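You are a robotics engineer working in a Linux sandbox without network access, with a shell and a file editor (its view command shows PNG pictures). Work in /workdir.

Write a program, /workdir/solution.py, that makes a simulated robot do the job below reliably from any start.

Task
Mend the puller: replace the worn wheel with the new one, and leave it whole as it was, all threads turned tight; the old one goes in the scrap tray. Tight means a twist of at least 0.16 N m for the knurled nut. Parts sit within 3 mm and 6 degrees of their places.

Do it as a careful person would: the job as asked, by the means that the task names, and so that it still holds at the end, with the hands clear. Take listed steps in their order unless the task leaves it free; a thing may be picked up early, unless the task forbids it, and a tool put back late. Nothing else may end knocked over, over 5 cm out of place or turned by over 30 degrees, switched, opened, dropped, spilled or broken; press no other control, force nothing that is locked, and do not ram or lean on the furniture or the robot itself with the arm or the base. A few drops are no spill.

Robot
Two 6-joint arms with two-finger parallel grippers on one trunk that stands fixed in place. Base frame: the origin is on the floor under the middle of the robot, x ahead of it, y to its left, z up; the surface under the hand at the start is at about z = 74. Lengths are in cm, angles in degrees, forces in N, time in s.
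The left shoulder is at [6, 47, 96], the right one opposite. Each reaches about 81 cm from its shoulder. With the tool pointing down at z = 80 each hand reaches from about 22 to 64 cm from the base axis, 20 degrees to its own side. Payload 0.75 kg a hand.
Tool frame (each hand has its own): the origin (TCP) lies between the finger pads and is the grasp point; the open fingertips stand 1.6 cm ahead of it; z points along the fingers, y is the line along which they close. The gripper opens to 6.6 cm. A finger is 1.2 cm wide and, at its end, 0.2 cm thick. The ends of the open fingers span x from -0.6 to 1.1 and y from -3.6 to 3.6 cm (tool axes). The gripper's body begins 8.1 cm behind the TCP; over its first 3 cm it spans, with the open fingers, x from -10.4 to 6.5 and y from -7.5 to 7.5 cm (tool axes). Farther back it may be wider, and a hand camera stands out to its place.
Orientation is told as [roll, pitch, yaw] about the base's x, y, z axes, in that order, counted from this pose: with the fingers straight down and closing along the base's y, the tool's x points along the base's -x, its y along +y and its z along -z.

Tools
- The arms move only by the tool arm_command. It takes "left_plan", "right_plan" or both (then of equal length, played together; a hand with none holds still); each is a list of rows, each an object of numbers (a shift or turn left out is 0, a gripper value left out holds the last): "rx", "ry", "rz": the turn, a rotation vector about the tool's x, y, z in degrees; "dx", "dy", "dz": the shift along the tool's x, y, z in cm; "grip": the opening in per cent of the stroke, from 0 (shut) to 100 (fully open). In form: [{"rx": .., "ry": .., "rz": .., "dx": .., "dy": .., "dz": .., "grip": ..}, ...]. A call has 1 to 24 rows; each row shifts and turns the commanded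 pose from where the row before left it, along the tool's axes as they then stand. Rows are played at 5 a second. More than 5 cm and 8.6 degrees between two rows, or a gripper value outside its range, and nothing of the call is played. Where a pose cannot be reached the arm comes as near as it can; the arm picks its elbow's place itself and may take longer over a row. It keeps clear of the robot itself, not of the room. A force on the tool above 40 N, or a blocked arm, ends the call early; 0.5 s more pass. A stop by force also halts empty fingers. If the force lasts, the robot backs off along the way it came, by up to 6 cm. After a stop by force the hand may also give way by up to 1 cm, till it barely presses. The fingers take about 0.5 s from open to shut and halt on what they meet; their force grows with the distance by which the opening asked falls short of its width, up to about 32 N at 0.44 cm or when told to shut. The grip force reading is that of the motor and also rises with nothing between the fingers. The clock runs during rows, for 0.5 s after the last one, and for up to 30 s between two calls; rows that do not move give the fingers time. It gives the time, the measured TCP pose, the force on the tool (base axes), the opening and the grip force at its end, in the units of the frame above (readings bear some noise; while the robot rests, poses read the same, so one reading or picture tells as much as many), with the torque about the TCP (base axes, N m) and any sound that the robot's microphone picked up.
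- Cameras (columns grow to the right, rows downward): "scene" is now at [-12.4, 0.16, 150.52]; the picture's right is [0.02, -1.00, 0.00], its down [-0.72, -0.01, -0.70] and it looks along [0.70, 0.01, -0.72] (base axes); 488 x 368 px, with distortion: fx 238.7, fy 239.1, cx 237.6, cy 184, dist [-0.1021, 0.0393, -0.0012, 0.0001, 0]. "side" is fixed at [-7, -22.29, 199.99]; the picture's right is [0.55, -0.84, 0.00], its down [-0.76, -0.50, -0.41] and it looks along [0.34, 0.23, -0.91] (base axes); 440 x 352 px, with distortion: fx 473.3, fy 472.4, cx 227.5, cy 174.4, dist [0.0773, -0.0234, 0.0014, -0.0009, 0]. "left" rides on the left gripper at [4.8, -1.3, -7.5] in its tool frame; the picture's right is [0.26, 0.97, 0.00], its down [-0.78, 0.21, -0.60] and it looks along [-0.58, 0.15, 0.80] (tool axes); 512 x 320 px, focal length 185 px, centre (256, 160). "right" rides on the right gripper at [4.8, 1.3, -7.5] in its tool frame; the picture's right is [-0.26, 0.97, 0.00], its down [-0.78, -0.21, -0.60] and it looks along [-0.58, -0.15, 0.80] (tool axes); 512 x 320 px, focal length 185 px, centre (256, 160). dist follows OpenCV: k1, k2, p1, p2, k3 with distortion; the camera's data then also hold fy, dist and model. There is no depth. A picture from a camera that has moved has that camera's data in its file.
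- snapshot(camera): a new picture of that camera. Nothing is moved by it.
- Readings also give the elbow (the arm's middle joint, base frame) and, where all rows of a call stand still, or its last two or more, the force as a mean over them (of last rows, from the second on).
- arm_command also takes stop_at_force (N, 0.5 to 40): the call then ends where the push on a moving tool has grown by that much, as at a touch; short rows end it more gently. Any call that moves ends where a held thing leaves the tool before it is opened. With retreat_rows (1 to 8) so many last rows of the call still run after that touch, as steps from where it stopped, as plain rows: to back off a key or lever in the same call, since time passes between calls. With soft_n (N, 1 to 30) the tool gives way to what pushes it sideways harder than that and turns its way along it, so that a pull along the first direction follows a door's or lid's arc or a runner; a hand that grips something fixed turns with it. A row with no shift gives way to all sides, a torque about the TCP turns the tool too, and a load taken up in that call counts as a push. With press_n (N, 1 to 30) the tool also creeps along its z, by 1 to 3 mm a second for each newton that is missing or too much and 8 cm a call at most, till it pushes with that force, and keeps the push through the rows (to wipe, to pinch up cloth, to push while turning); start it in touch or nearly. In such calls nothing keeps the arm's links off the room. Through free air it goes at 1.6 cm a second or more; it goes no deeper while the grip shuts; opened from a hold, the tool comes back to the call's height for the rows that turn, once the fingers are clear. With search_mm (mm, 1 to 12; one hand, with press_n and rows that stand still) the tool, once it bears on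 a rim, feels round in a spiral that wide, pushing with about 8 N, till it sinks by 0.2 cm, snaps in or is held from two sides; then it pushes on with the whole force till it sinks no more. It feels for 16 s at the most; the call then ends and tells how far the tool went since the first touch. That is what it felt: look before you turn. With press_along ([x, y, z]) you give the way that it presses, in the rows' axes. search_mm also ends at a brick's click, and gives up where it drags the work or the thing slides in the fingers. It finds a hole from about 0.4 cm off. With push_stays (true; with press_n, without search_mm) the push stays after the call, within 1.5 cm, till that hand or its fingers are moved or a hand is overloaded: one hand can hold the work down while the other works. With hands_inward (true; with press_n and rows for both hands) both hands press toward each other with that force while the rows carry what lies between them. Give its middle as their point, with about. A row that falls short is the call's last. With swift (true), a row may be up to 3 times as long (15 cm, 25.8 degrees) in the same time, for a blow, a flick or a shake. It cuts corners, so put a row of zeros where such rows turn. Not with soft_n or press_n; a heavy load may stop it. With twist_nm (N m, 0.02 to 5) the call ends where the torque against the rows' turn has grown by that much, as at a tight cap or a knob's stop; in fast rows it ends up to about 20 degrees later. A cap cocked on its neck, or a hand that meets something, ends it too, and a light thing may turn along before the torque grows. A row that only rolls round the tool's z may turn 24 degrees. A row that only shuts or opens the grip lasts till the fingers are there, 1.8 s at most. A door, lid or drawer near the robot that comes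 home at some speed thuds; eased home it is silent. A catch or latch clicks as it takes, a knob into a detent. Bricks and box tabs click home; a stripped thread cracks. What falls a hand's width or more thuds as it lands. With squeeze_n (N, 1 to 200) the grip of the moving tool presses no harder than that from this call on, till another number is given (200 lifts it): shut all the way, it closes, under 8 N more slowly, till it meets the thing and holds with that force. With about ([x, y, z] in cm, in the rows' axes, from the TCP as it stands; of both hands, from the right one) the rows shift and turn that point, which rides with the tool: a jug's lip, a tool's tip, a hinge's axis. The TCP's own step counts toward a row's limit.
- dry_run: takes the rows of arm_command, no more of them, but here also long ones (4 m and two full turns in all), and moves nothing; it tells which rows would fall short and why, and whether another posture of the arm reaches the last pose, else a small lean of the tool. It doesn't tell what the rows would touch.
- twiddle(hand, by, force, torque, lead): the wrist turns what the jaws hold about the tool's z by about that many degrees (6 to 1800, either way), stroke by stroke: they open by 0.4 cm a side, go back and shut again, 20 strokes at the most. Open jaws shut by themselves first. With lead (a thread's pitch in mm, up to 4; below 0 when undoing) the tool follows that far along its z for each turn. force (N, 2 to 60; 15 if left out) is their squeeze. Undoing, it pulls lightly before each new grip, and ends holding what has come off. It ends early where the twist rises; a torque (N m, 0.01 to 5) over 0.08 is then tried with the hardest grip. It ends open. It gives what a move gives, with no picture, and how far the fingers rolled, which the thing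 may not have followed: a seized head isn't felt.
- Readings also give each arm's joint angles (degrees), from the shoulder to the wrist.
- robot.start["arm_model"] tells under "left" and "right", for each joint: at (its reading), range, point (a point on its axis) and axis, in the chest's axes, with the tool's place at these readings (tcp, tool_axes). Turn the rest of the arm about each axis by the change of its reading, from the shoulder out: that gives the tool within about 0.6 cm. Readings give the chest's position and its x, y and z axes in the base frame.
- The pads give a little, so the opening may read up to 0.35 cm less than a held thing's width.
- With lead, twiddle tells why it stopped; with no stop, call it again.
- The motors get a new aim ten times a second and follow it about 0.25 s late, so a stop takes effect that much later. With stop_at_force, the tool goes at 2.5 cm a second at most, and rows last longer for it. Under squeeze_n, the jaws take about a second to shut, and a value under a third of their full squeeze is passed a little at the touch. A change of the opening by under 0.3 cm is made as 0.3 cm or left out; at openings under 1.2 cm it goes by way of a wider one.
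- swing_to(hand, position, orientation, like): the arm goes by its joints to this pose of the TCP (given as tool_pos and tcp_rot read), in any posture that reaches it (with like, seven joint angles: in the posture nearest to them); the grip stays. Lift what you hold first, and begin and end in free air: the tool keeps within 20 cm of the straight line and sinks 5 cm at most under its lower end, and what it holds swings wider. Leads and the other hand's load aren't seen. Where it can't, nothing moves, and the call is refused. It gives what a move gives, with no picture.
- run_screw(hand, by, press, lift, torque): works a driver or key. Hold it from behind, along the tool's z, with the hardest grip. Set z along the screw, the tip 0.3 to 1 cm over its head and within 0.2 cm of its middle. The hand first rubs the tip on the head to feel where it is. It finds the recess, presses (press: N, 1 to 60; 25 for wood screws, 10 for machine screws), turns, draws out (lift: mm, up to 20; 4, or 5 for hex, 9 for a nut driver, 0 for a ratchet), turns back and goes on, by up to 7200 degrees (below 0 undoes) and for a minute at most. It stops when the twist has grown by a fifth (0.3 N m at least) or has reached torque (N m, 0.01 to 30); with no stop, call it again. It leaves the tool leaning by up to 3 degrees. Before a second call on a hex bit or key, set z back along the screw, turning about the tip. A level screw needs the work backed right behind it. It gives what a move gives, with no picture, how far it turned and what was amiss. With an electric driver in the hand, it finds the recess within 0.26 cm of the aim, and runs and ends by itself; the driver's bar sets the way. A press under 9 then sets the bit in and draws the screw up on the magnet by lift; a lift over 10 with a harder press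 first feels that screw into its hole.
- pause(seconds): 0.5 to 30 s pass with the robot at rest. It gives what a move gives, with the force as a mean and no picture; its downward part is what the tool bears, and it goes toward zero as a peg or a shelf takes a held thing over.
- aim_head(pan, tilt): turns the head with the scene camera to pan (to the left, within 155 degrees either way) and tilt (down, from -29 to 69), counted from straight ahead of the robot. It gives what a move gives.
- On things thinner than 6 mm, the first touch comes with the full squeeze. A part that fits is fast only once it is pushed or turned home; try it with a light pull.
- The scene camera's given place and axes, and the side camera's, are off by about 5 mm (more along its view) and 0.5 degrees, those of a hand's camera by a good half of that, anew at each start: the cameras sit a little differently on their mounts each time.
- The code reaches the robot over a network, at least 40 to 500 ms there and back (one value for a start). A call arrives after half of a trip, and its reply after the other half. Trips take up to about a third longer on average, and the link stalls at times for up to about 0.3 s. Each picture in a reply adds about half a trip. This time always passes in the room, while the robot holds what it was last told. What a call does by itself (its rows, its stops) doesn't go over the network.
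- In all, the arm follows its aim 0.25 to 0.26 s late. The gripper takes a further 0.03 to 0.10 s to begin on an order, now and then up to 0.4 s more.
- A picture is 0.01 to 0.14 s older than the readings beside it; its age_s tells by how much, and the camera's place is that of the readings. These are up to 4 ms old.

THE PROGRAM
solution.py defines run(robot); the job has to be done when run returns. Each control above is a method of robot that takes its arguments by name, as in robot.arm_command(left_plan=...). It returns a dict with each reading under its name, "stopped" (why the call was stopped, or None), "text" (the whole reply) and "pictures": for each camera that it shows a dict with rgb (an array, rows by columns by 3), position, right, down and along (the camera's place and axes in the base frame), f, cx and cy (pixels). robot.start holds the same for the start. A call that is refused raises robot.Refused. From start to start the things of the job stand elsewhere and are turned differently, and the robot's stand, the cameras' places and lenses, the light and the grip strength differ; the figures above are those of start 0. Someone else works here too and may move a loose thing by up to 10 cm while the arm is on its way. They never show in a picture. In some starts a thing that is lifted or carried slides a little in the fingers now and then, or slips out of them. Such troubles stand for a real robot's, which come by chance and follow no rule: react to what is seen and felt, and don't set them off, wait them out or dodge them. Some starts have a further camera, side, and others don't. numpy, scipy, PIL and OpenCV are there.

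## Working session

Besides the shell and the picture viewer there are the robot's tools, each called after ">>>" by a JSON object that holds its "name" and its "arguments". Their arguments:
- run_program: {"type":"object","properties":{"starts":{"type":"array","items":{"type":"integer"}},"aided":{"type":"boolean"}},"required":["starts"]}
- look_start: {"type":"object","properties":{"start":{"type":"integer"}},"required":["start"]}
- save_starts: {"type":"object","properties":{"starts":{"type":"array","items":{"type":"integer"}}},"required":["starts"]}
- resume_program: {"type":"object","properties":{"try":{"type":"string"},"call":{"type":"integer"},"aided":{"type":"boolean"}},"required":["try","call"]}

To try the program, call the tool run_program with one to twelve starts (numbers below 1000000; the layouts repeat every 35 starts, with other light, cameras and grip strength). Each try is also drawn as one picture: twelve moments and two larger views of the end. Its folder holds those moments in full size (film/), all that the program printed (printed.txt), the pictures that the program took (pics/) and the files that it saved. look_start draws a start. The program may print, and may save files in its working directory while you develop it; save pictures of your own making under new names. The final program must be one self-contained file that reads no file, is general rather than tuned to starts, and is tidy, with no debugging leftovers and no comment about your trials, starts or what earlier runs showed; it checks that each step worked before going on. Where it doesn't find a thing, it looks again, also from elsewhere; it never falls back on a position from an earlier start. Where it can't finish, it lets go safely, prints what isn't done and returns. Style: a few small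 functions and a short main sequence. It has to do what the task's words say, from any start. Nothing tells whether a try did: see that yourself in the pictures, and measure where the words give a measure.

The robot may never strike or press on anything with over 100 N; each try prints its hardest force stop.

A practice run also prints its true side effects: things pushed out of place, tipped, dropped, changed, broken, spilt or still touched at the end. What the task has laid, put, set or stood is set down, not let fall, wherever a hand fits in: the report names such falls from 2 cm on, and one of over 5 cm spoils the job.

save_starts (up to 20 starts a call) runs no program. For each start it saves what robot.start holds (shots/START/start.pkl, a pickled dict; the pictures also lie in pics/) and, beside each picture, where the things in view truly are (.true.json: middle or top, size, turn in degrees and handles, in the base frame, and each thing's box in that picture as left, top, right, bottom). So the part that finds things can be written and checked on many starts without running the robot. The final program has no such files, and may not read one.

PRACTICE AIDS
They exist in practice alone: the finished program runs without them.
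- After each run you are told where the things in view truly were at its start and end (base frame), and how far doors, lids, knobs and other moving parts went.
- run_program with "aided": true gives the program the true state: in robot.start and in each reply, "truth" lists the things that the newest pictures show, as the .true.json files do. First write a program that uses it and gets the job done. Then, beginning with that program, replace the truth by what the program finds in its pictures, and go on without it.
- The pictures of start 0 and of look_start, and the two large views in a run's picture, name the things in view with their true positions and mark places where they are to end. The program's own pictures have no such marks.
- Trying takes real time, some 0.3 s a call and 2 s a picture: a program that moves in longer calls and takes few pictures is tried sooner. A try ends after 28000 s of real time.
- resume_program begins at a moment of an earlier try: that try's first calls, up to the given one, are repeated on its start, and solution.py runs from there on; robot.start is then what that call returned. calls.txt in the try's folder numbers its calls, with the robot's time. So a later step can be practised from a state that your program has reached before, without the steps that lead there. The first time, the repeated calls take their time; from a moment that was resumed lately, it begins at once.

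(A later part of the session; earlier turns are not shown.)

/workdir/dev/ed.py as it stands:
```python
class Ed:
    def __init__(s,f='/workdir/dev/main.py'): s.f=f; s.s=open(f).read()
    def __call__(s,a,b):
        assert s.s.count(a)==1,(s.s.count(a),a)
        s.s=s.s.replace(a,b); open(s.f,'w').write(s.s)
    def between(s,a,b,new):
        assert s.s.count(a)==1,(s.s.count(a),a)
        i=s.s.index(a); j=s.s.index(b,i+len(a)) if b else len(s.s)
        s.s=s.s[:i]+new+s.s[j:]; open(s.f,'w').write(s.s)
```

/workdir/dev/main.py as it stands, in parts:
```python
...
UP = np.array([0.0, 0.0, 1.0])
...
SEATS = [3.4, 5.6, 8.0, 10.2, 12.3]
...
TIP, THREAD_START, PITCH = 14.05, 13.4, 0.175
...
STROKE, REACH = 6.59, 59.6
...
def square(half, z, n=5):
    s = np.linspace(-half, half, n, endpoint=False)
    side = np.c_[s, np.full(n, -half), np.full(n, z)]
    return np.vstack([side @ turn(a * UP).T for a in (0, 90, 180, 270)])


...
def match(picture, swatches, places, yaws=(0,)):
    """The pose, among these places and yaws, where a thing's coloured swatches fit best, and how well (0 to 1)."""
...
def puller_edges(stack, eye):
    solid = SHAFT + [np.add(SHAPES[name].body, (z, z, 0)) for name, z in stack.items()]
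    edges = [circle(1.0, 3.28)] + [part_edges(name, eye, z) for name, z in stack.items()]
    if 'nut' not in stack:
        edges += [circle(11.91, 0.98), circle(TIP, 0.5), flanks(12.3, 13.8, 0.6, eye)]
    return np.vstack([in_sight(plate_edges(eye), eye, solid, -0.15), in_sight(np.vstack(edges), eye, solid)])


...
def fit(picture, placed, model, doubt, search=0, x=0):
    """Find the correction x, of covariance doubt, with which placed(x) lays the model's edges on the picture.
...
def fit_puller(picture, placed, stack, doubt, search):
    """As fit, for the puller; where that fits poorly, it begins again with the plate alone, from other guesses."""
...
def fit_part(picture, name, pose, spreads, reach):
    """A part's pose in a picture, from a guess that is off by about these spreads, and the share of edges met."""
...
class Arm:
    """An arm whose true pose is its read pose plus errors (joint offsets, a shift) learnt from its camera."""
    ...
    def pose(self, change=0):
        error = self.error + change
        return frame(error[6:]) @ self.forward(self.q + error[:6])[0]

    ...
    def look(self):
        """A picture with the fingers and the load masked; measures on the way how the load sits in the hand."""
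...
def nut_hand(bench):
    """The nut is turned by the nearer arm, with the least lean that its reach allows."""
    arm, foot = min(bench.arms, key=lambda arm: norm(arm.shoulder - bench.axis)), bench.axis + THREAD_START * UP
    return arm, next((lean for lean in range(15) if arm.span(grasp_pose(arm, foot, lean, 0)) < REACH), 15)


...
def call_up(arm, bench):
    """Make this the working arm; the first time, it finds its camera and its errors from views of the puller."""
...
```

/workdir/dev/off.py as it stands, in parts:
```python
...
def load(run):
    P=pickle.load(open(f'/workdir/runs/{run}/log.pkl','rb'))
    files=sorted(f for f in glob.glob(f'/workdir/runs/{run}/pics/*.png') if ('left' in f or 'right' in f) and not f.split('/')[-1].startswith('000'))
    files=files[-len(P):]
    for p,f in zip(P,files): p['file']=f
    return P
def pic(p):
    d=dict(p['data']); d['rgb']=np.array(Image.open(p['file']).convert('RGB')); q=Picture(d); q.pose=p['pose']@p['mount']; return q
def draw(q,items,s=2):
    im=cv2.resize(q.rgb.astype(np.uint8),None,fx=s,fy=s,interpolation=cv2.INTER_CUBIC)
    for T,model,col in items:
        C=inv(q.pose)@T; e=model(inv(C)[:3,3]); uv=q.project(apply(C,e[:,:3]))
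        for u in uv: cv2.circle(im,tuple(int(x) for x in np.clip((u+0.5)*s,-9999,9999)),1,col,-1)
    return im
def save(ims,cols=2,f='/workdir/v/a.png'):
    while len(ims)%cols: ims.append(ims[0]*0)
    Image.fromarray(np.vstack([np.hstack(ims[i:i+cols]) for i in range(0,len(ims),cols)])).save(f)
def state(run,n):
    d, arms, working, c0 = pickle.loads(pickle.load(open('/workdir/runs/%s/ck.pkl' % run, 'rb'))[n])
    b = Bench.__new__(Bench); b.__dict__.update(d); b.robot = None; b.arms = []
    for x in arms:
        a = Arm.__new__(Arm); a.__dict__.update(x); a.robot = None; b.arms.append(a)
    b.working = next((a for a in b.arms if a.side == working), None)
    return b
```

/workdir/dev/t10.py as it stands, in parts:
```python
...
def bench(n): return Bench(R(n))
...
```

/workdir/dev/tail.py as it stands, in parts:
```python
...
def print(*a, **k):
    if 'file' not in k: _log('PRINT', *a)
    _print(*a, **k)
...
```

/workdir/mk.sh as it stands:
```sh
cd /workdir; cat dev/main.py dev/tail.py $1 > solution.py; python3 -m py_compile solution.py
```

```bash
cd /workdir; python3 - <<'E'
import sys; sys.path.insert(0,'/workdir/dev')
from ed import Ed
e=Ed()
e("STROKE, REACH = 6.59, 59.6","STROKE, REACH = 6.59, 59.3")
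e("        self.shoulder = self.points[1]\n","")
e("""    def forward(self, q):""","""    @property
    def shoulder(self):
        return self.points[1] + self.error[6:]

    def forward(self, q):""")
e("arm, foot = min(bench.arms, key=lambda arm: norm(arm.shoulder - bench.axis)), bench.axis + THREAD_START * UP",
  "arm, foot = bench.arms[int(bench.axis[1] < 0)], bench.axis + THREAD_START * UP")
e('''on a free spot of the bench."""
    if name == 'worn wheel' and''','''on a free spot of the bench."""
    if name == 'nut':
        call_up(nut_hand(bench)[0], bench)
    if name == 'worn wheel' and''')
E
cat plans.sh; sh plans.sh > /tmp/new.txt 2>&1; cat /tmp/new.txt | cut -c1-170 | head -50
```

```text
cd /workdir
OMP_NUM_THREADS=1 python3 dev/t14.py $(seq 0 17) > /tmp/o_0.txt & OMP_NUM_THREADS=1 python3 dev/t14.py $(seq 18 34) > /tmp/o_1.txt; wait
cat /tmp/o_0.txt /tmp/o_1.txt | awk '{m=0; for(i=5;i<=NF;i++){ if (match($i,/\([0-9]+\)/)){v=substr($i,RSTART+1,RLENGTH-2)+0; if(v>m)m=v} if ($i~/NONE|SHIFT/) m=99}; if (m>14) print "\n" $0; else printf "%s:%s ", $1,$4}'
0:4.0 1:3.9 2:4.1 3:4.1 4:3.7 5:4.8 6:5.6 7:4.2 8:3.9 9:4.0 
10 2s clear 81.0 nut:l0/0(7) pul:l0/0(6) whe:l30/-45(11) sle:l30/-45(12) wor:l30/-60(10) SHIFT:l10/60(48)[28.2  35.95] new:l30/-75(25) sle:l30/45(5) whe:l30/45(4) pul:l0/
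11:4.2 12:6.2 13:6.1 14:3.8 15:3.9 16:6.9 17:3.9 18:4.7 19:7.3 20:6.5 21:3.7 22:4.2 23:4.2 24:6.3 25:7.2 26:4.0 27:6.7 28:7.6 29:3.4 30:4.7 31:3.5 32:4.6 33:4.0 34:4.1 
```

```bash
cd /workdir; python3 - <<'E'
import sys; sys.path.insert(0,'/workdir/dev')
from ed import Ed
e=Ed()
e("""    if name == 'nut':
        call_up(nut_hand(bench)[0], bench)
""","""    if name == 'nut' and name in bench.stack:
        call_up(nut_hand(bench)[0], bench)
""")
E
sh mk.sh; cp dev/main.py dev/main_v46.py; grep -h "^32 \|^27 " /tmp/o_1.txt; grep -v "fit_part\|match" runs/045_start79/log.txt | awk '$1>=232 && $1<=312' | grep -v " move \|grip 100\|fit9" | cut -c1-150 | head -60
```

```text
27 1s clear 6.7 nut:r0/0(10) pul:r10/0(3) whe:r10/0(4) sle:r20/0(6) wor:r30/-30(8) new:r30/-15(3) sle:r20/0(1) whe:r10/-30(1) pul:r10/0(0) nut:r0/0(4)
32 2s clear 4.6 nut:l8/0(13) pul:l20/0(4) whe:l20/0(4) sle:l20/0(7) wor:r30/-30(12) new:l30/45(7) sle:l20/-60(3) whe:l20/0(1) pul:l20/0(1) nut:l8/0(7)
233  468    grip 0 4.42 31.1
234  470 == put_on left  [42.49  5.02 86.6 ]
235  472    !! ['stopped in row 4 (left hand): the held thing left the tool; the commanded pose is now the measured one']
235  472 PRINT Setback: the pulley slipped out of the fingers.
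235  472 == recover  pulley
239  478    TRUE toothed pulley [-3.6   8.    0.55] tilt 166 yaw -1.0
239  478    height_on_shaft pulley -> None
239  478 == search  pulley
241  481    discern pulley -> [39.06 12.64 74.4 ]
241  481    plan pulley -> (3.66,left,30,0,[38.9  12.97 74.  ],[38.91 13.47 76.38])
243  486    discern pulley -> [38.78 13.36 73.98]
243  486    plan pulley -> (3.99,left,30,-45,[42.6   4.89 84.2 ],[42.19  5.17 86.58])
243  486 == pick_up left  pulley 30 -45
247  493 PRINT Setback: the pulley is not where it was.
247  493 == recover  pulley
249  498 == search  pulley
251  501    discern pulley -> [39.12 12.55 74.35]
251  501    plan pulley -> (3.73,left,30,0,[38.87 12.82 74.  ],[38.37 12.83 76.38])
253  507    discern pulley -> [38.77 12.25 74.69]
253  507    plan pulley -> (4.26,left,30,45,[42.6   4.89 84.2 ],[42.19  5.17 86.58])
253  507 == pick_up left  pulley 30 45
262  523    grip 0 4.78 30.9
262  523 PRINT Setback: the fingers did not close on the pulley.
262  523 == recover  pulley
264  527 == search  pulley
266  530    TRUE toothed pulley [-3.6   7.3   0.65] tilt 162 yaw -4.0
266  530    discern pulley -> [39.11 11.72 74.39]
266  530    plan pulley -> (8.00,left,40,0,[38.87 12.   74.  ],[38.89 12.65 76.28])
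268  536    discern pulley -> [38.82 12.83 73.95]
268  536    plan pulley -> (5.77,left,30,-75,[42.6   4.89 84.2 ],[42.19  5.17 86.58])
268  536 == pick_up left  pulley 30 -75
272  544 PRINT Setback: the pulley is not where it was.
272  544 == recover  pulley
274  549 == search  pulley
276  553    discern pulley -> [39.16 11.77 74.34]
276  553    plan pulley -> (8.00,left,40,0,[38.91 12.04 74.  ],[38.93 12.69 76.28])
278  558    discern pulley -> [38.72 12.86 76.26]
278  558 == turn_up  pulley [38.72 12.86 76.26]
285  572    grip 0 4.37 31.5
292  590 == search  pulley
294  594    TRUE toothed pulley [-2.9  14.4   1.25] tilt 90 yaw 90.0
294  594    discern pulley -> [38.69 19.26 76.23]
294  594    plan pulley -> (0.44,left,0,0,[39.78 19.25 74.  ],[39.78 19.25 76.32])
296  599    discern pulley -> [38.66 19.21 76.28]
296  599 == turn_up  pulley [38.66 19.21 76.28]
303  613    grip 0 4.37 30.8
309  629 == search  pulley
311  633    TRUE toothed pulley [ 5.   11.1  -0.05] tilt 180 yaw -15.0
311  633    discern pulley -> [47.54 16.03 74.02]
311  633    plan pulley -> (0.48,left,0,0,[47.54 16.03 74.  ],[47.54 16.03 76.32])
```

>>> {"name": "run_program", "arguments": {"starts": [102,67,137,172,207,242], "aided": true}}

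```text
start 102: the program ran to its end; ended at 638 s after 349 calls; force stops 0; side effects: none; picture: runs/046_start102/film.png
truly, at the start (base frame, cm): wheel middle [38.5, 16.9, 75.1], turned -169.0 degrees; spacer sleeve middle [43.5, 0.5, 80.8], turned -90.0 degrees; wheel middle [43.5, 0.5, 83.1], turned -90.0 degrees; toothed pulley middle [43.5, 0.5, 85.2], turned -90.0 degrees; knurled nut middle [43.5, 0.5, 87.3], turned -90.0 degrees; worn wheel middle [43.5, 0.5, 78.5], turned -90.0 degrees; scrap tray top [44.5, -14.7, 74.4], turned -90.0 degrees; binding thread cone middle [33.5, -29.2, 82.4], turned -40.0 degrees; binding thread cone middle [46.0, -29.2, 82.4], turned 10.0 degrees; scrap tray middle [44.5, -14.7, 75.5], turned -90.0 degrees; binding thread cone middle [58.5, -29.2, 82.4], turned -90.0 degrees; square post middle [55.0, -39.7, 86.6], turned -90.0 degrees; square post middle [61.0, -39.7, 86.6], turned -90.0 degrees
truly, at the end (base frame, cm): wheel middle [43.5, 0.5, 78.5], turned -143.0 degrees; spacer sleeve middle [43.5, 0.5, 80.8], turned -85.0 degrees; wheel middle [43.5, 0.5, 83.1], turned -114.0 degrees; toothed pulley middle [43.5, 0.5, 85.2], turned -73.0 degrees; knurled nut middle [43.5, 0.5, 87.3], turned 122.0 degrees; worn wheel middle [44.9, -14.4, 75.5], turned -108.0 degrees; scrap tray top [44.7, -14.5, 74.4], turned -90.0 degrees; binding thread cone middle [33.5, -29.2, 82.4], turned -40.0 degrees; binding thread cone middle [46.0, -29.2, 82.4], turned 10.0 degrees; square post middle [55.0, -39.7, 86.6], turned -90.0 degrees; binding thread cone middle [58.5, -29.2, 82.4], turned -90.0 degrees; square post middle [61.0, -39.7, 86.6], turned -90.0 degrees; thread guide bar middle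 [32.0, -58.2, 75.8], turned -90.0 degrees; scrap tray middle [44.7, -14.5, 75.5], turned -90.0 degrees; bar rest middle [32.0, -58.2, 74.7], turned -90.0 degrees
Setback: the nut slipped out of the fingers.
Setback: the stack does not look as it should.
The puller is mended and the worn wheel lies in the scrap tray.

start 67: the program ran to its end; ended at 625 s after 376 calls; force stops 0; side effects: none; picture: runs/046_start67/film.png
truly, at the start (base frame, cm): wheel middle [38.5, 16.9, 75.1], turned -169.0 degrees; wheel middle [43.5, 0.5, 83.1], turned -90.0 degrees; toothed pulley middle [43.5, 0.5, 85.2], turned -90.0 degrees; knurled nut middle [43.5, 0.5, 87.3], turned -90.0 degrees; worn wheel middle [43.5, 0.5, 78.5], turned -90.0 degrees; scrap tray top [44.5, -14.7, 74.4], turned -90.0 degrees; binding thread cone middle [33.5, -29.2, 82.4], turned -40.0 degrees; binding thread cone middle [46.0, -29.2, 82.4], turned 10.0 degrees; scrap tray middle [44.5, -14.7, 75.5], turned -90.0 degrees; puller leaflet middle [70.9, -1.1, 87.3], turned -87.0 degrees; binding thread cone middle [58.5, -29.2, 82.4], turned -90.0 degrees
truly, at the end (base frame, cm): wheel middle [43.5, 0.5, 78.5], turned -147.0 degrees; spacer sleeve middle [43.5, 0.5, 80.8], turned -69.0 degrees; wheel middle [43.5, 0.5, 83.1], turned -50.0 degrees; toothed pulley middle [43.5, 0.5, 85.2], turned -85.0 degrees; knurled nut middle [43.5, 0.5, 87.4], turned 16.0 degrees; worn wheel middle [45.0, -14.5, 75.5], turned -107.0 degrees; scrap tray top [44.6, -14.5, 74.4], turned -90.0 degrees; binding thread cone middle [33.5, -29.2, 82.4], turned -40.0 degrees; binding thread cone middle [46.0, -29.2, 82.4], turned 10.0 degrees; square post middle [55.0, -39.7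, 86.6], turned -90.0 degrees; square post middle [61.0, -39.7, 86.6], turned -90.0 degrees; binding thread cone middle [58.5, -29.2, 82.4], turned -90.0 degrees; thread guide bar middle [32.0, -58.2, 75.8], turned -90.0 degrees; bar rest middle [32.0, -58.2, 74.7], turned -90.0 degrees; scrap tray middle [44.6, -14.5, 75.5], turned -90.0 degrees
truly, parts that move: door lever turns from 0 (shut) to 40 (open) degrees: -0 at the start, -0 to -0 on the way, -0 at the end
Setback: the nut slipped out of the fingers.
Setback: the wheel is not where it was.
Setback: the stack does not look as it should.
Setback: the nut did not catch the thread.
The puller is mended and the worn wheel lies in the scrap tray.

start 137: the program ran to its end; ended at 564 s after 348 calls; force stops 0; side effects: none; picture: runs/046_start137/film.png
truly, at the start (base frame, cm): wheel middle [38.5, 16.9, 75.1], turned -169.0 degrees; wheel middle [43.5, 0.5, 83.1], turned -90.0 degrees; toothed pulley middle [43.5, 0.5, 85.2], turned -90.0 degrees; knurled nut middle [43.5, 0.5, 87.3], turned -90.0 degrees; worn wheel middle [43.5, 0.5, 78.5], turned -90.0 degrees; scrap tray top [44.5, -14.7, 74.4], turned -90.0 degrees; binding thread cone middle [33.5, -29.2, 82.4], turned -40.0 degrees; binding thread cone middle [46.0, -29.2, 82.4], turned 10.0 degrees; scrap tray middle [44.5, -14.7, 75.5], turned -90.0 degrees; binding thread cone middle [58.5, -29.2, 82.4], turned -90.0 degrees; square post middle [55.0, -39.7, 86.6], turned -90.0 degrees; square post middle [61.0, -39.7, 86.6], turned -90.0 degrees; puller leaflet middle [70.9, -1.1, 87.3], turned -87.0 degrees
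truly, at the end (base frame, cm): wheel middle [43.5, 0.5, 78.5], turned -147.0 degrees; spacer sleeve middle [43.5, 0.5, 80.8], turned -73.0 degrees; wheel middle [43.5, 0.5, 83.1], turned -85.0 degrees; toothed pulley middle [43.5, 0.5, 85.3], turned -85.0 degrees; knurled nut middle [43.5, 0.5, 87.3], turned 132.0 degrees; worn wheel middle [44.9, -14.5, 75.5], turned -123.0 degrees; scrap tray top [44.6, -14.6, 74.4], turned -90.0 degrees; binding thread cone middle [33.5, -29.2, 82.4], turned -40.0 degrees; binding thread cone middle [46.0, -29.2, 82.4], turned 10.0 degrees; square post middle [55.0, -39.7, 86.6], turned -90.0 degrees; square post middle [61.0, -39.7, 86.6], turned -90.0 degrees; binding thread cone middle [58.5, -29.2, 82.4], turned -90.0 degrees; thread guide bar middle [32.0, -58.2, 75.8], turned -90.0 degrees; bar rest middle [32.0, -58.2, 74.7], turned -90.0 degrees; scrap tray middle [44.6, -14.6, 75.5], turned -90.0 degrees
truly, parts that move: door lever turns from 0 (shut) to 40 (open) degrees: -0 at the start, -0 to -0 on the way, -0 at the end
Setback: the fingers did not close on the nut.
Setback: the stack does not look as it should.
The puller is mended and the worn wheel lies in the scrap tray.

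start 172: the program ran to its end; ended at 571 s after 323 calls; force stops 0; side effects: none; picture: runs/046_start172/film.png
truly, at the start (base frame, cm): wheel middle [38.5, 16.9, 75.1], turned -169.0 degrees; spacer sleeve middle [43.5, 0.5, 80.8], turned -90.0 degrees; wheel middle [43.5, 0.5, 83.1], turned -90.0 degrees; toothed pulley middle [43.5, 0.5, 85.2], turned -90.0 degrees; knurled nut middle [43.5, 0.5, 87.3], turned -90.0 degrees; worn wheel middle [43.5, 0.5, 78.5], turned -90.0 degrees; scrap tray top [44.5, -14.7, 74.4], turned -90.0 degrees; binding thread cone middle [33.5, -29.2, 82.4], turned -40.0 degrees; binding thread cone middle [46.0, -29.2, 82.4], turned 10.0 degrees; scrap tray middle [44.5, -14.7, 75.5], turned -90.0 degrees; binding thread cone middle [58.5, -29.2, 82.4], turned -90.0 degrees; square post middle [55.0, -39.7, 86.6], turned -90.0 degrees; square post middle [61.0, -39.7, 86.6], turned -90.0 degrees; puller leaflet middle [70.9, -1.1, 87.3], turned -87.0 degrees
truly, at the end (base frame, cm): wheel middle [43.5, 0.5, 78.5], turned -146.0 degrees; spacer sleeve middle [43.5, 0.5, 80.8], turned -70.0 degrees; wheel middle [43.5, 0.5, 83.1], turned -118.0 degrees; toothed pulley middle [43.5, 0.6, 85.2], turned -76.0 degrees; knurled nut middle [43.5, 0.5, 87.3], turned 150.0 degrees; worn wheel middle [45.3, -14.5, 75.5], turned -126.0 degrees; scrap tray top [44.7, -14.6, 74.4], turned -90.0 degrees; binding thread cone middle [33.5, -29.2, 82.4], turned -40.0 degrees; binding thread cone middle [46.0, -29.2, 82.4], turned 10.0 degrees; square post middle [55.0, -39.7, 86.6], turned -90.0 degrees; binding thread cone middle [58.5, -29.2, 82.4], turned -90.0 degrees; square post middle [61.0, -39.7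, 86.6], turned -90.0 degrees; thread guide bar middle [32.0, -58.2, 75.8], turned -90.0 degrees; scrap tray middle [44.7, -14.6, 75.5], turned -90.0 degrees; bar rest middle [32.0, -58.2, 74.7], turned -90.0 degrees
The puller is mended and the worn wheel lies in the scrap tray.

start 207: the program ran to its end; ended at 646 s after 345 calls; force stops 0; side effects: none; picture: runs/046_start207/film.png
truly, at the start (base frame, cm): wheel middle [38.5, 16.9, 75.1], turned -169.0 degrees; spacer sleeve middle [43.5, 0.5, 80.8], turned -90.0 degrees; wheel middle [43.5, 0.5, 83.1], turned -90.0 degrees; toothed pulley middle [43.5, 0.5, 85.2], turned -90.0 degrees; knurled nut middle [43.5, 0.5, 87.3], turned -90.0 degrees; worn wheel middle [43.5, 0.5, 78.5], turned -90.0 degrees; scrap tray top [44.5, -14.7, 74.4], turned -90.0 degrees; binding thread cone middle [33.5, -29.2, 82.4], turned -40.0 degrees; binding thread cone middle [46.0, -29.2, 82.4], turned 10.0 degrees; scrap tray middle [44.5, -14.7, 75.5], turned -90.0 degrees; binding thread cone middle [58.5, -29.2, 82.4], turned -90.0 degrees
truly, at the end (base frame, cm): wheel middle [43.6, 0.5, 78.5], turned -147.0 degrees; spacer sleeve middle [43.5, 0.5, 80.8], turned -98.0 degrees; wheel middle [43.5, 0.5, 83.1], turned -87.0 degrees; toothed pulley middle [43.5, 0.5, 85.3], turned -85.0 degrees; knurled nut middle [43.5, 0.5, 87.3], turned 132.0 degrees; worn wheel middle [45.2, -14.3, 75.5], turned -105.0 degrees; scrap tray top [44.5, -14.7, 74.4], turned -90.0 degrees; binding thread cone middle [33.5, -29.2, 82.4], turned -40.0 degrees; binding thread cone middle [46.0, -29.2, 82.4], turned 10.0 degrees; square post middle [55.0, -39.7, 86.6], turned -90.0 degrees; square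 post middle [61.0, -39.7, 86.6], turned -90.0 degrees; binding thread cone middle [58.5, -29.2, 82.4], turned -90.0 degrees; thread guide bar middle [32.0, -58.2, 75.8], turned -90.0 degrees; scrap tray middle [44.5, -14.7, 75.5], turned -90.0 degrees; bar rest middle [32.0, -58.2, 74.7], turned -90.0 degrees
truly, parts that move: door lever turns from 0 (shut) to 40 (open) degrees: -0 at the start, -0 to -0 on the way, -0 at the end
Setback: the sleeve is not where it was.
Setback: the stack does not look as it should.
The puller is mended and the worn wheel lies in the scrap tray.

start 242: the program ran to its end; ended at 562 s after 327 calls; force stops 0; side effects: none; picture: runs/046_start242/film.png
truly, at the start (base frame, cm): wheel middle [38.5, 16.9, 75.1], turned -169.0 degrees; wheel middle [43.5, 0.5, 83.1], turned -90.0 degrees; toothed pulley middle [43.5, 0.5, 85.2], turned -90.0 degrees; knurled nut middle [43.5, 0.5, 87.3], turned -90.0 degrees; worn wheel middle [43.5, 0.5, 78.5], turned -90.0 degrees; scrap tray top [44.5, -14.7, 74.4], turned -90.0 degrees; binding thread cone middle [33.5, -29.2, 82.4], turned -40.0 degrees; binding thread cone middle [46.0, -29.2, 82.4], turned 10.0 degrees; scrap tray middle [44.5, -14.7, 75.5], turned -90.0 degrees
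truly, at the end (base frame, cm): wheel middle [43.5, 0.5, 78.5], turned -147.0 degrees; spacer sleeve middle [43.5, 0.5, 80.8], turned -85.0 degrees; wheel middle [43.5, 0.5, 83.1], turned -88.0 degrees; toothed pulley middle [43.5, 0.5, 85.2], turned -84.0 degrees; knurled nut middle [43.5, 0.5, 87.4], turned -168.0 degrees; worn wheel middle [45.3, -14.8, 75.5], turned -127.0 degrees; scrap tray top [44.6, -14.6, 74.4], turned -90.0 degrees; binding thread cone middle [33.5, -29.2, 82.4], turned -40.0 degrees; binding thread cone middle [46.0, -29.2, 82.4], turned 10.0 degrees; square post middle [55.0, -39.7, 86.6], turned -90.0 degrees; square post middle [61.0, -39.7, 86.6], turned -90.0 degrees; binding thread cone middle [58.5, -29.2, 82.4], turned -90.0 degrees; thread guide bar middle [32.0, -58.2, 75.8], turned -90.0 degrees; bar rest middle [32.0, -58.2, 74.7], turned -90.0 degrees; scrap tray middle [44.6, -14.6, 75.5], turned -90.0 degrees
Setback: the stack does not look as it should.
The puller is mended and the worn wheel lies in the scrap tray.
```

```bash
cd /workdir; python3 sm2.py 046 | cut -c1-400; python3 tn.py 046 | cut -c1-120; for s in 102 67 137 207 242; do echo "-- $s"; grep -v "fit_part\|match" runs/046_start$s/log.txt | grep -B5 "does not look" | cut -c1-140; done
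```

```text
## 046_start67 t 625 F17 tw ['0.35'] 51 unscrew: the nut slipped out of the fingers. | 224 pick_up: the wheel is not where it was. | 286 start_nut: the stack does not look as it should. | 300 start_nut: the nut did not catch the thread. | 305 TILT knurled nut [-4.   5.3 20.5] tilt 17 yaw 141.0
## 046_start102 t 638 F17 tw ['0.29'] 23 unscrew: the nut slipped out of the fingers. | 277 start_nut: the stack does not look as it should.
## 046_start137 t 564 F20 tw ['0.42'] 23 unscrew: the fingers did not close on the nut. | 275 start_nut: the stack does not look as it should.
## 046_start172 t 571 F17 tw ['0.4'] 
## 046_start207 t 645 F17 tw ['0.4'] 181 pick_up: the sleeve is not where it was. | 269 start_nut: the stack does not look as it should.
## 046_start242 t 562 F18 tw ['0.33'] 253 start_nut: the stack does not look as it should.
046_start102 right6 total 2003 z 12.3 false 1 0:0.28/0.1 -3:0.22/0.3 -3:0.29/0.4
046_start137 left3 total 2000 z 12.3 false 1 0:0.24/0.4 3:0.27/0.2 2:0.42/0.2
046_start172 right6 total 1969 z 12.3 false 1 0:0.40/0.3
046_start207 left4 total 1999 z 12.3 false 1 1:0.17/0.2 2:0.29/0.1 3:0.40/0.2
046_start242 left3 total 1936 z 12.4 false 1 0:0.33/0.2
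046_start67 left5 total 2099 z 12.4 false 1 1:0.23/0.1 4:0.15/0.2 2:0.20/0.3 2:0.35/0.3
-- 102
275  483 == start_nut right  [42.26 -0.25 88.67]
276  486    r move [-2.38 -3.13 19.59] miss [ 0.15 -0.21  0.82] 0.6 F [-6.6 -8.6 -3.3] w 3.63
277  486    TRUE knurled nut [-2.2 -3.4 17.8] tilt 1 yaw 153.0
277  486    held est [-2.1  -3.16 18.06] load [ 0.05 -0.01  2.35]
277  486    fit9 share 0.60 [-0.13  0.05 -1.1  -0.21  1.15 -0.12  0.04 -0.01  0.13]
277  486 PRINT Setback: the stack does not look as it should.
-- 67
284  444 == start_nut left  [42.96  0.46 88.67]
285  447    l move [-2.13  2.77 19.71] miss [0.13 0.47 0.52] 1.1 F [-6.1  8.2 -3.8] w 3.63
286  447    TRUE knurled nut [-2.3  3.3 17.8] tilt 1 yaw 142.0
286  447    held est [-2.06  3.25 17.79] load [ 0.3  -0.    2.42]
286  447    fit9 share 0.46 [-0.05 -0.6  -1.31  0.09  1.45 -0.1  -0.   -0.07 -0.05]
286  447 PRINT Setback: the stack does not look as it should.
-- 137
273  416 == start_nut left  [43.29  1.21 88.66]
274  418    l move [-2.03  2.64 19.63] miss [0.26 0.54 0.68] 0.8 F [-6.2  8.7 -2.6] w 3.63
275  418    TRUE knurled nut [-2.   3.3 18. ] tilt 1 yaw 163.0
275  418    held est [-1.75  3.13 18.01] load [0.13 0.   2.29]
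275  418    fit9 share 0.59 [-0.01 -0.7  -1.41 -0.01  1.89  0.03  0.05 -0.06 -0.04]
275  418 PRINT Setback: the stack does not look as it should.
-- 207
267  477 == start_nut left  [43.23  0.37 88.67]
268  480    l move [-2.23  2.93 19.67] miss [0.07 0.51 0.53] 0.9 F [-6.5  8.8 -2.6] w 3.60
269  480    TRUE knurled nut [-2.3  3.5 17.8] tilt 1 yaw 163.0
269  480    held est [-2.1   3.35 17.79] load [0.15 0.01 2.41]
269  480    fit9 share 0.48 [-0.08 -0.37 -0.87  0.12  0.79 -0.12 -0.03 -0.09 -0.02]
269  480 PRINT Setback: the stack does not look as it should.
-- 242
251  411 == start_nut left  [43.62  0.59 88.66]
252  413    l move [-1.98  2.51 19.76] miss [0.11 0.51 0.5 ] 0.7 F [-7.7  9.  -2.3] w 3.64
253  413    TRUE knurled nut [-2.3  3.4 17.8] tilt 1 yaw 163.0
253  413    held est [-2.05  3.24 17.77] load [ 0.52 -0.    2.45]
253  413    fit9 share 0.56 [ 0.01 -0.17 -0.37  0.04  0.34 -0.05 -0.02 -0.03 -0.02]
253  413 PRINT Setback: the stack does not look as it should.
```

```bash
cd /workdir/dev; cat > t68.py <<'E'
from off import *
ims=[]
for run,n in (('046_start102',277),('046_start207',269)):
    p=[p for p in load(run) if p['n']==n][0]; q=pic(p)
    st=dict(zip(p['stack'],SEATS))
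    ims.append(draw(q,[(p['puller'],lambda e:puller_edges(st,e),(255,0,0))]))
save(ims)
E
python3 t68.py; cd ..; grep -v "fit_part\|match" runs/046_start102/log.txt | awk '$1>=12 && $1<=24' | cut -c1-140;  grep -v "fit_part\|match" runs/046_start137/log.txt | awk '$1>=16 && $1<=24' | cut -c1-140; grep -v "fit_part\|match" runs/046_start67/log.txt | awk '($1>=44 && $1<=52) || ($1>=291 && $1<=301)' | cut -c1-140
```

```text
 12   23    r move [-0.19 -0.24 17.16] miss [-0.12 -0.09 -0.78] 0.6 F [5.2 6.1 1.8] w 6.60
 13   23    fit9 share 0.80 [ 0.04  0.08 -0.08 -0.04 -0.05  0.06 -0.02 -0.05  0.05]
 14   25    r move [-0.11 -0.14 15.66] miss [-0.04  0.02  0.44] 0.1 F [-5.  -4.9  0.6] w 6.60
 15   27    r move [-0.05 -0.07 14.67] miss [0.08 0.17 0.25] 0.6 F [1.2 1.4 2.4] w 6.60
 16   28    grip 100 6.6 0.1
 17   30    roll 155 [0.16, -0.06, -0.02] [-1.1, -2.7, -0.4] j6 154.7 z 88.21
 18   32    r move [-0.05 -0.07 14.67] miss [0.18 0.08 0.87] 0.6 F [7.8 9.6 1.1] w 6.60
 19   33    r move [-0.05 -0.07 14.67] miss [ 0.03 -0.08 -0.63] 0.2 F [ 9.1 11.3  0. ] w 6.60
 20   35    r move [-0.05 -0.07 14.67] miss [0.07 0.04 0.59] 0.3 F [-3.4 -4.3 -2.5] w 6.60
 21   36    grip 0 3.63 28.7
 22   40    roll -295 [0.22, -0.03, -0.09] [0.5, -0.2, -3.4] j6 -139.7 z 89.87
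 23   43    !! ['stopped in row 16 (right hand): the held thing left the tool; the commanded pose is now the measured one']
 23   43 PRINT Setback: the nut slipped out of the fingers.
 23   43 == recover  nut
 24   45    grip 100 6.6 0.0
 16   24    l move [-0.02  0.03 14.64] miss [-0.03 -0.08  0.35] 0.8 F [-7.3 10.  -0.2] w 6.59
 17   24    l move [-0.02  0.03 14.64] miss [-0.1   0.01 -0.39] 0.4 F [-1.5  1.9  1.4] w 6.59
 18   25    grip 100 6.59 0.1
 19   28    roll 156 [-0.03, -0.08, 0.01] [-4.5, 5.8, -0.7] j6 -155.1 z 88.48
 20   29    l move [-0.02  0.03 14.64] miss [ 0.01 -0.12  0.6 ] 0.9 F [-4.3  4.4 -1.7] w 6.59
 21   30    l move [-0.02  0.03 14.64] miss [-0.12  0.05 -0.9 ] 0.1 F [ 2.  -2.3  0.1] w 6.59
 22   31    l move [-0.02  0.03 14.64] miss [ 0.13 -0.09  1.03] 1.1 F [-6.   6.3 -2.1] w 6.59
 23   32    grip 0 0.0 23.9
 23   32 PRINT Setback: the fingers did not close on the nut.
 23   32 == recover  nut
 24   34    grip 100 6.59 0.0
 44   87    grip 100 6.6 0.1
 45   91    roll 310 [0.13, 0.1, 0.01] [6.9, -9.0, 0.9] j6 -154.7 z 90.73
 46   92    l move [-0.03  0.04 15.1 ] miss [-0.2   0.04 -0.72] 0.7 F [  9.8 -12.5   0.3] w 6.60
 47   94    l move [-0.03  0.04 15.1 ] miss [-0.02 -0.13  0.64] 0.4 F [-0.1 -1.4 -4.1] w 6.60
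 48   95    l move [-0.03  0.04 15.1 ] miss [ 0.11 -0.01  0.33] 0.5 F [ 5.5 -8.1  1. ] w 6.60
 49   96    grip 0 3.67 33.1
 50  100    roll -295 [-0.24, -0.08, -0.04] [-5.0, 6.1, -3.6] j6 139.8 z 89.91
 51  102    !! ['stopped in row 11 (left hand): the held thing left the tool; the commanded pose is now the measured one']
 51  102 PRINT Setback: the nut slipped out of the fingers.
 51  102 == recover  nut
 52  104    grip 100 6.6 0.1
291  454    l move [-0.32  3.27 19.7 ] miss [-0.06 -0.27  0.64] 0.6 F [-7.5  8.8 -3.1] w 3.63
292  454    TRUE knurled nut [-0.6  3.4 17.8] tilt 1 yaw 112.0
292  454    held est [-0.46  3.19 17.93] load [ 0.43 -0.06  2.38]
292  454    fit9 share 0.92 [ 0.03  0.31 -0.28 -0.05 -0.73 -0.06 -0.27  0.28 -0.01]
293  456    l move [ 0.09 -0.23 18.94] miss [-0.06  0.09  0.03] 2.4 F [-8.4  9.6 -3.3] w 3.63
294  456    TRUE knurled nut [ 0.   0.2 16.7] tilt 2 yaw 112.0
294  456    held est [ 0.    0.01 16.57] load [ 0.44 -0.06  2.36]
294  456    fit9 share 0.89 [-0.05  0.37 -0.65  0.04 -0.06 -0.14 -0.16  0.22  0.01]
295  458    l move [ 0.09 -0.24 17.73] miss [ 0.08  0.03 -0.31] 2.4 F [-1.3  1.   0.2] w 3.63
296  459    l move [ 0.09 -0.24 16.88] miss [ 0.09 -0.01  0.12] 2.2 F [ 1.7 -1.8  1.5] w 3.63
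297  460    l move [ 0.09 -0.24 15.88] miss [-0.06 -0.07  0.23] 1.1 F [-7.8  9.3 -2.4] w 3.63
298  464    push 6 rose -0.40 at [ 0.12 -0.43 15.71] F [-5.7  7.5  7.9]
299  465    roll 110 [0.24, 0.16, 0.05] [-8.1, 10.8, 4.9] j6 -139.6 z 89.9
300  469    push -7 rose 5.40 at [-0.22  0.17 20.9 ] F [-7.7  9.4 -2.7]
300  469 PRINT Setback: the nut did not catch the thread.
300  469 == recover  nut
301  470    l move [-0.22  0.17 20.9 ] miss [-0.11  0.06 -1.36] 1.5 F [ 10.8 -11.8   0. ] w 3.64
```

View /workdir/v/a.png

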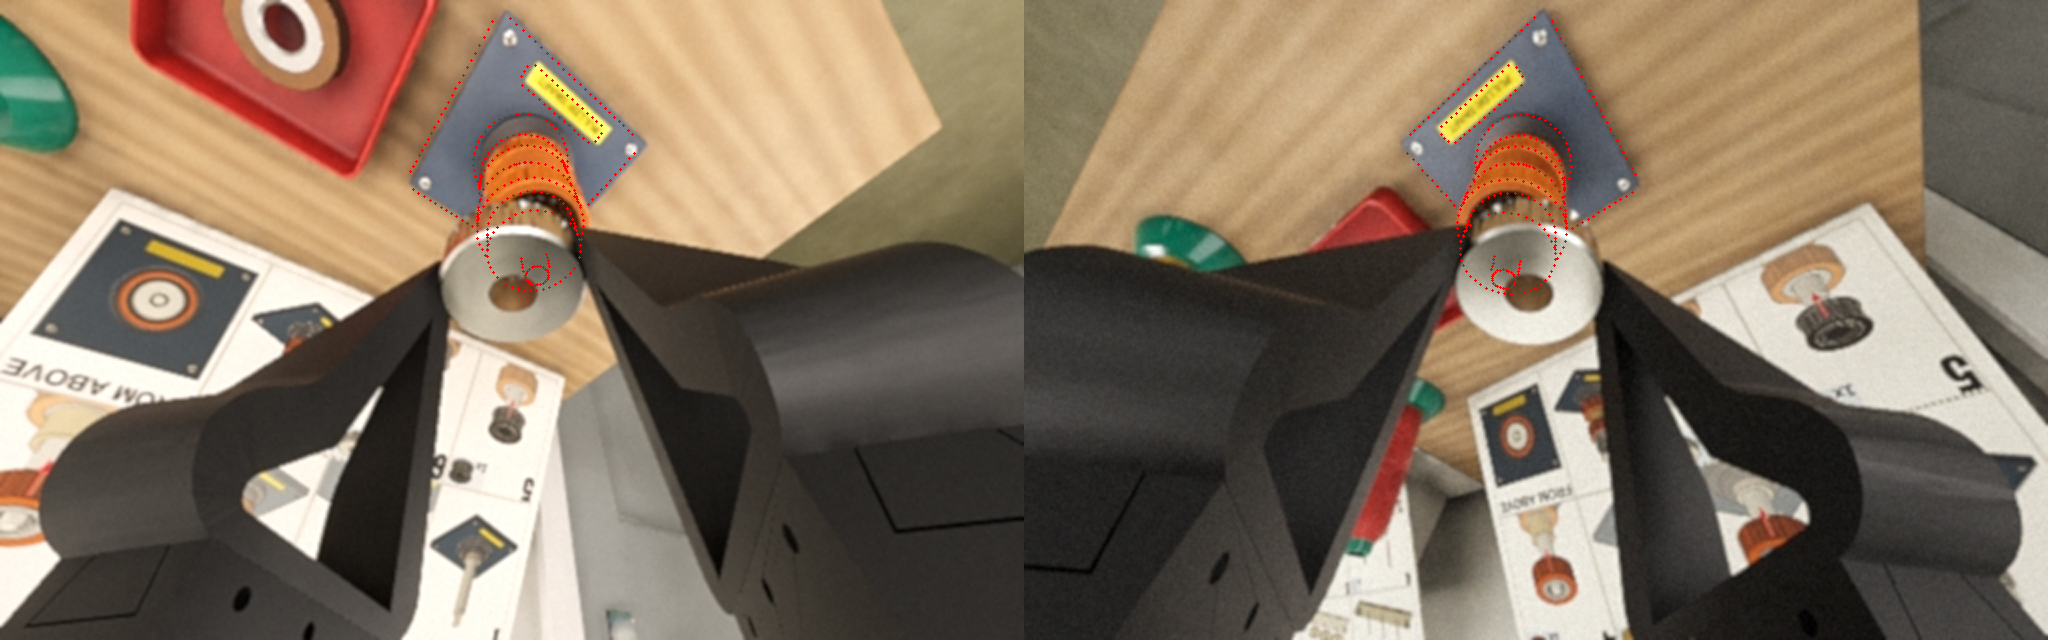

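```bash
cd /workdir; cat > se.py <<'E'
import sys,glob,re,numpy as np,collections
seqs=[]
for d in sorted(sum([glob.glob('/workdir/runs/%s_*'%a) for a in sys.argv[1:]],[])):
    cur=[];goal=None
    for l in open(d+'/log.txt'):
        m=re.match(r' *(\d+) +\d+ +(\w) move \[(.*?)\] miss \[(.*?)\]',l)
        if m and m.group(3)==goal: cur.append(np.array(m.group(4).split(),float)); continue
        if len(cur)>1: seqs.append((d[-11:],cur))
        cur=[np.array(m.group(4).split(),float)] if m else []; goal=m.group(3) if m else None
print(len(seqs),collections.Counter(len(c) for _,c in seqs))
def big(v): return v[abs(v).argmax()]
fin=np.array([abs(big(c[-1])) for _,c in seqs]); print('final pct',np.percentile(fin,[50,75,90,95,99,100]))
r=np.array([(abs(a[2]),b[2]*np.sign(a[2])) for _,c in seqs for a,b in zip(c,c[1:]) if abs(a[2])>0.27])
print('next z miss (same sign +):',np.percentile(r[:,1],[5,10,25,50,75,90,95]),len(r))
r=np.array([b[2]*np.sign(a[2]) for _,c in seqs for z,a,b in zip(c,c[1:],c[2:]) if abs(a[2])>0.27 and z[2]*a[2]<0])
print('after an overshoot:',np.percentile(r,[5,10,25,50,75,90,95]),len(r))
print(collections.Counter(d for d,c in seqs if abs(big(c[-1]))>0.45).most_common(14))
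E
python3 se.py 042 043 045; python3 se.py 046; cd dev; cat > t68.py <<'E'
from off import *
ims=[]
for run,n in (('046_start207',269),):
    p=[p for p in load(run) if p['n']==n][0]; q=pic(p)
    b=state(run,n-1); a=b.working; a.snapshot=lambda: pic(p)
    q=a.look(); st=dict(zip(p['stack'],SEATS))
    doubt = a.doubt + np.diag(np.square(np.r_[0.06 + 0.02 * abs(a.q - a.q_seen), [0.04] * 3]))
    pl=lambda x: inv(a.pose(x) @ a.mount) @ b.puller
    print(np.sqrt(np.diag(doubt)))
    for s in (8,0):
        x,_,sh=fit(q,pl,lambda e:puller_edges(st,e),doubt,s); print(s,x,sh)
        q2=pic(p); q2.pose=a.pose(x)@a.mount; q2.rgb[q.hidden>0]*=0.6
        ims.append(draw(q2,[(p['puller'],lambda e:puller_edges(st,e),(0,255,0))],4)[:750,700:1400])
save(ims)
E
python3 t68.py
```

```text
157 Counter({2: 110, 3: 47})
final pct [0.14   0.22   0.27   0.404  1.6652 3.95  ]
next z miss (same sign +): [-0.429 -0.378 -0.16  -0.01   0.195  0.32   0.41 ] 203
after an overshoot: [-0.65 -0.58 -0.38 -0.17 -0.04  0.06  0.11] 21
[('45_start102', 4), ('043_start67', 1), ('045_start75', 1), ('045_start76', 1)]
55 Counter({3: 33, 2: 22})
final pct [0.19   0.35   0.596  0.86   0.9976 1.03  ]
next z miss (same sign +): [-0.875  -0.72   -0.39   -0.05    0.245   0.4     0.4875] 86
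after an overshoot: [-0.97 -0.86 -0.57 -0.19  0.33  0.46  0.6 ] 21
[('46_start137', 2), ('46_start207', 2), ('46_start242', 2), ('046_start67', 2), ('46_start102', 1)]
[0.25 0.48 0.74 0.15 0.77 0.32 0.2  0.18 0.28]
8 [-0.09 -0.36 -0.87  0.12  0.78 -0.13 -0.03 -0.09 -0.02] 0.4708171206225681
0 [ 0.02  0.09  0.04 -0.04 -0.27  0.08  0.03  0.    0.03] 0.8791666666666667
```

View /workdir/v/a.png

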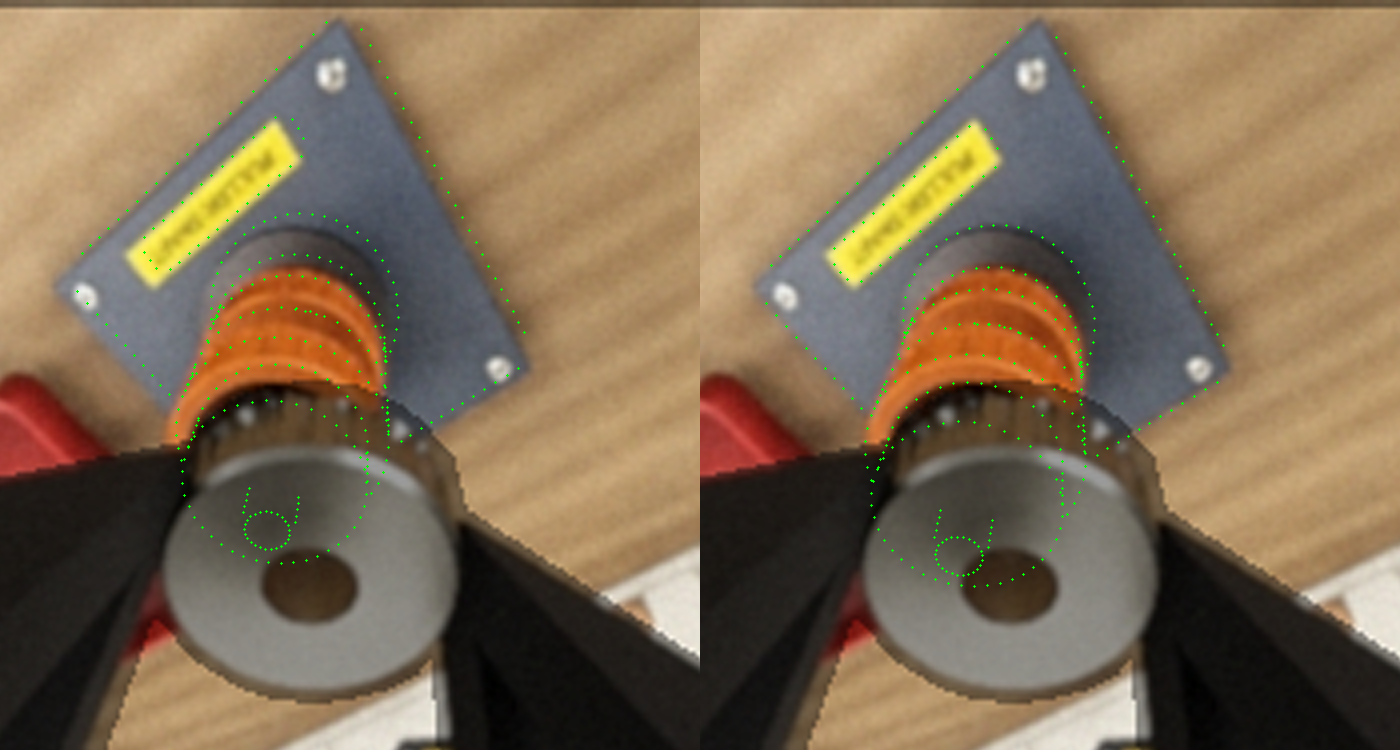

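```bash
cd /workdir; python3 - <<'E'
import sys; sys.path.insert(0,'/workdir/dev')
from ed import Ed
e=Ed()
e.between("    def plate(eye):\n","def fit_part(",'''    def whole(eye):
        return puller_edges(stack, eye)

    def plate(eye):
        edges = whole(eye)
        return edges[edges[:, 2] < 0.9]
    best = fit(picture, placed, whole, doubt, search)
    for guess in np.linspace(0, 1.2, 8)[:, None] * np.random.default_rng(0).multivariate_normal(0 * doubt[0], doubt, 8):
        if best[2] > 0.82:
            break
        x, _, _ = fit(picture, placed, plate, doubt, search + 8, guess)
        best = max(best, *(fit(picture, placed, whole, doubt, reach, x) for reach in (0, 8)), key=lambda f: f[2])
    return best


''')
E
cd dev; cat > t69.py <<'E'
from off import *
import re,os
for d in sorted(glob.glob('/workdir/runs/04[2356]_*')):
    run=os.path.basename(d); P=None; out=[]
    for l in open(d+'/log.txt'):
        m=re.match(r' *(\d+) +\d+ +fit9 share (\S+)',l)
        if m and float(m.group(2))<0.78:
            n=int(m.group(1)); P=P or load(run); p=[p for p in P if p['n']==n][0]
            b=state(run,n-1); a=b.working; a.snapshot=lambda: pic(p); a.mount=p['mount']
            q=a.look(); doubt = a.doubt + np.diag(np.square(np.r_[0.06 + 0.02 * abs(a.q - a.q_seen), [0.04] * 3]))
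            x,_,sh=fit_puller(q,lambda x: inv(a.pose(x) @ a.mount) @ b.puller,dict(zip(b.stack,SEATS[:4]+[b.nut_height])),doubt,8)
            out.append('%d:%s>%.2f'%(n,m.group(2),sh))
    if out: print(run,*out)
E
python3 t69.py; cat > t70.py <<'E'
from off import *
import re,os
for pat in sys.argv[1:]:
  rows=[]
  for d in sorted(glob.glob('/workdir/runs/%s_*'%pat)):
    CK=pickle.load(open(d+'/ck.pkl','rb'))
    def st(n):
        _,arms,w,_=pickle.loads(CK[n]); a=Arm.__new__(Arm); a.__dict__.update({k:v for k,v in arms[w=='right'].items() if k!='shoulder'}); return a
    for l in open(d+'/log.txt'):
        m=re.match(r' *(\d+) +\d+ +roll (-29\d|31\d) ',l)
        if m and int(m.group(1)) in CK:
            n=int(m.group(1)); a,b=st(n-1),st(n)
            if a.held: rows.append((b.pose()[2,3]-a.pose()[2,3],a.forward(a.q+a.slack)[0][2,3]-a.forward(a.q)[0][2,3],int(m.group(2))>0))
  R=np.array(rows)
  for t in (0,1):
    k=R[:,2]==t; print(pat,'tighten' if t else 'undo',k.sum(),np.percentile(R[k,0],[0,5,25,50,75,95,100]),'fit on slack',np.polyfit(R[k,1],R[k,0],1),'corr %.2f'%np.corrcoef(R[k,0],R[k,1])[0,1])
E
python3 t70.py 045 046
```

```text
042_start57 135:0.70>0.70 255:0.66>0.92 257:0.76>0.76
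042_start59 167:0.77>0.77 263:0.66>0.87 265:0.75>0.75
042_start61 135:0.74>0.73 162:0.70>0.70
042_start63 125:0.69>0.69
043_start62 152:0.70>0.70
043_start67 136:0.72>0.72 257:0.59>0.83 304:0.65>0.79
043_start68 131:0.77>0.77
045_start102 140:0.75>0.75 259:0.58>0.89
045_start70 274:0.67>0.88 276:0.69>0.69
045_start73 142:0.72>0.72 169:0.76>0.76
045_start75 127:0.71>0.71
045_start76 128:0.76>0.76 153:0.75>0.75
045_start77 163:0.77>0.77
045_start79 165:0.73>0.73
045_start80 111:0.73>0.73 128:0.70>0.72 178:0.73>0.73 180:0.49>0.49
046_start102 32:0.77>0.77 157:0.77>0.77 277:0.60>0.90
046_start137 275:0.59>0.92
046_start207 269:0.48>0.88
046_start242 253:0.56>0.93
046_start67 286:0.46>0.91
045 undo 73 [-0.1   0.05  0.1   0.16  0.2   0.3   0.46] fit on slack [0.12 0.17] corr 0.62
045 tighten 33 [-0.31 -0.27 -0.17 -0.1  -0.05  0.04  0.18] fit on slack [ 0.15 -0.12] corr 0.63
046 undo 42 [-0.08 -0.06  0.07  0.19  0.37  0.81  1.08] fit on slack [0.31 0.26] corr 0.63
046 tighten 42 [-0.84 -0.49 -0.25 -0.08  0.1   0.32  0.42] fit on slack [ 0.3  -0.13] corr 0.55
```

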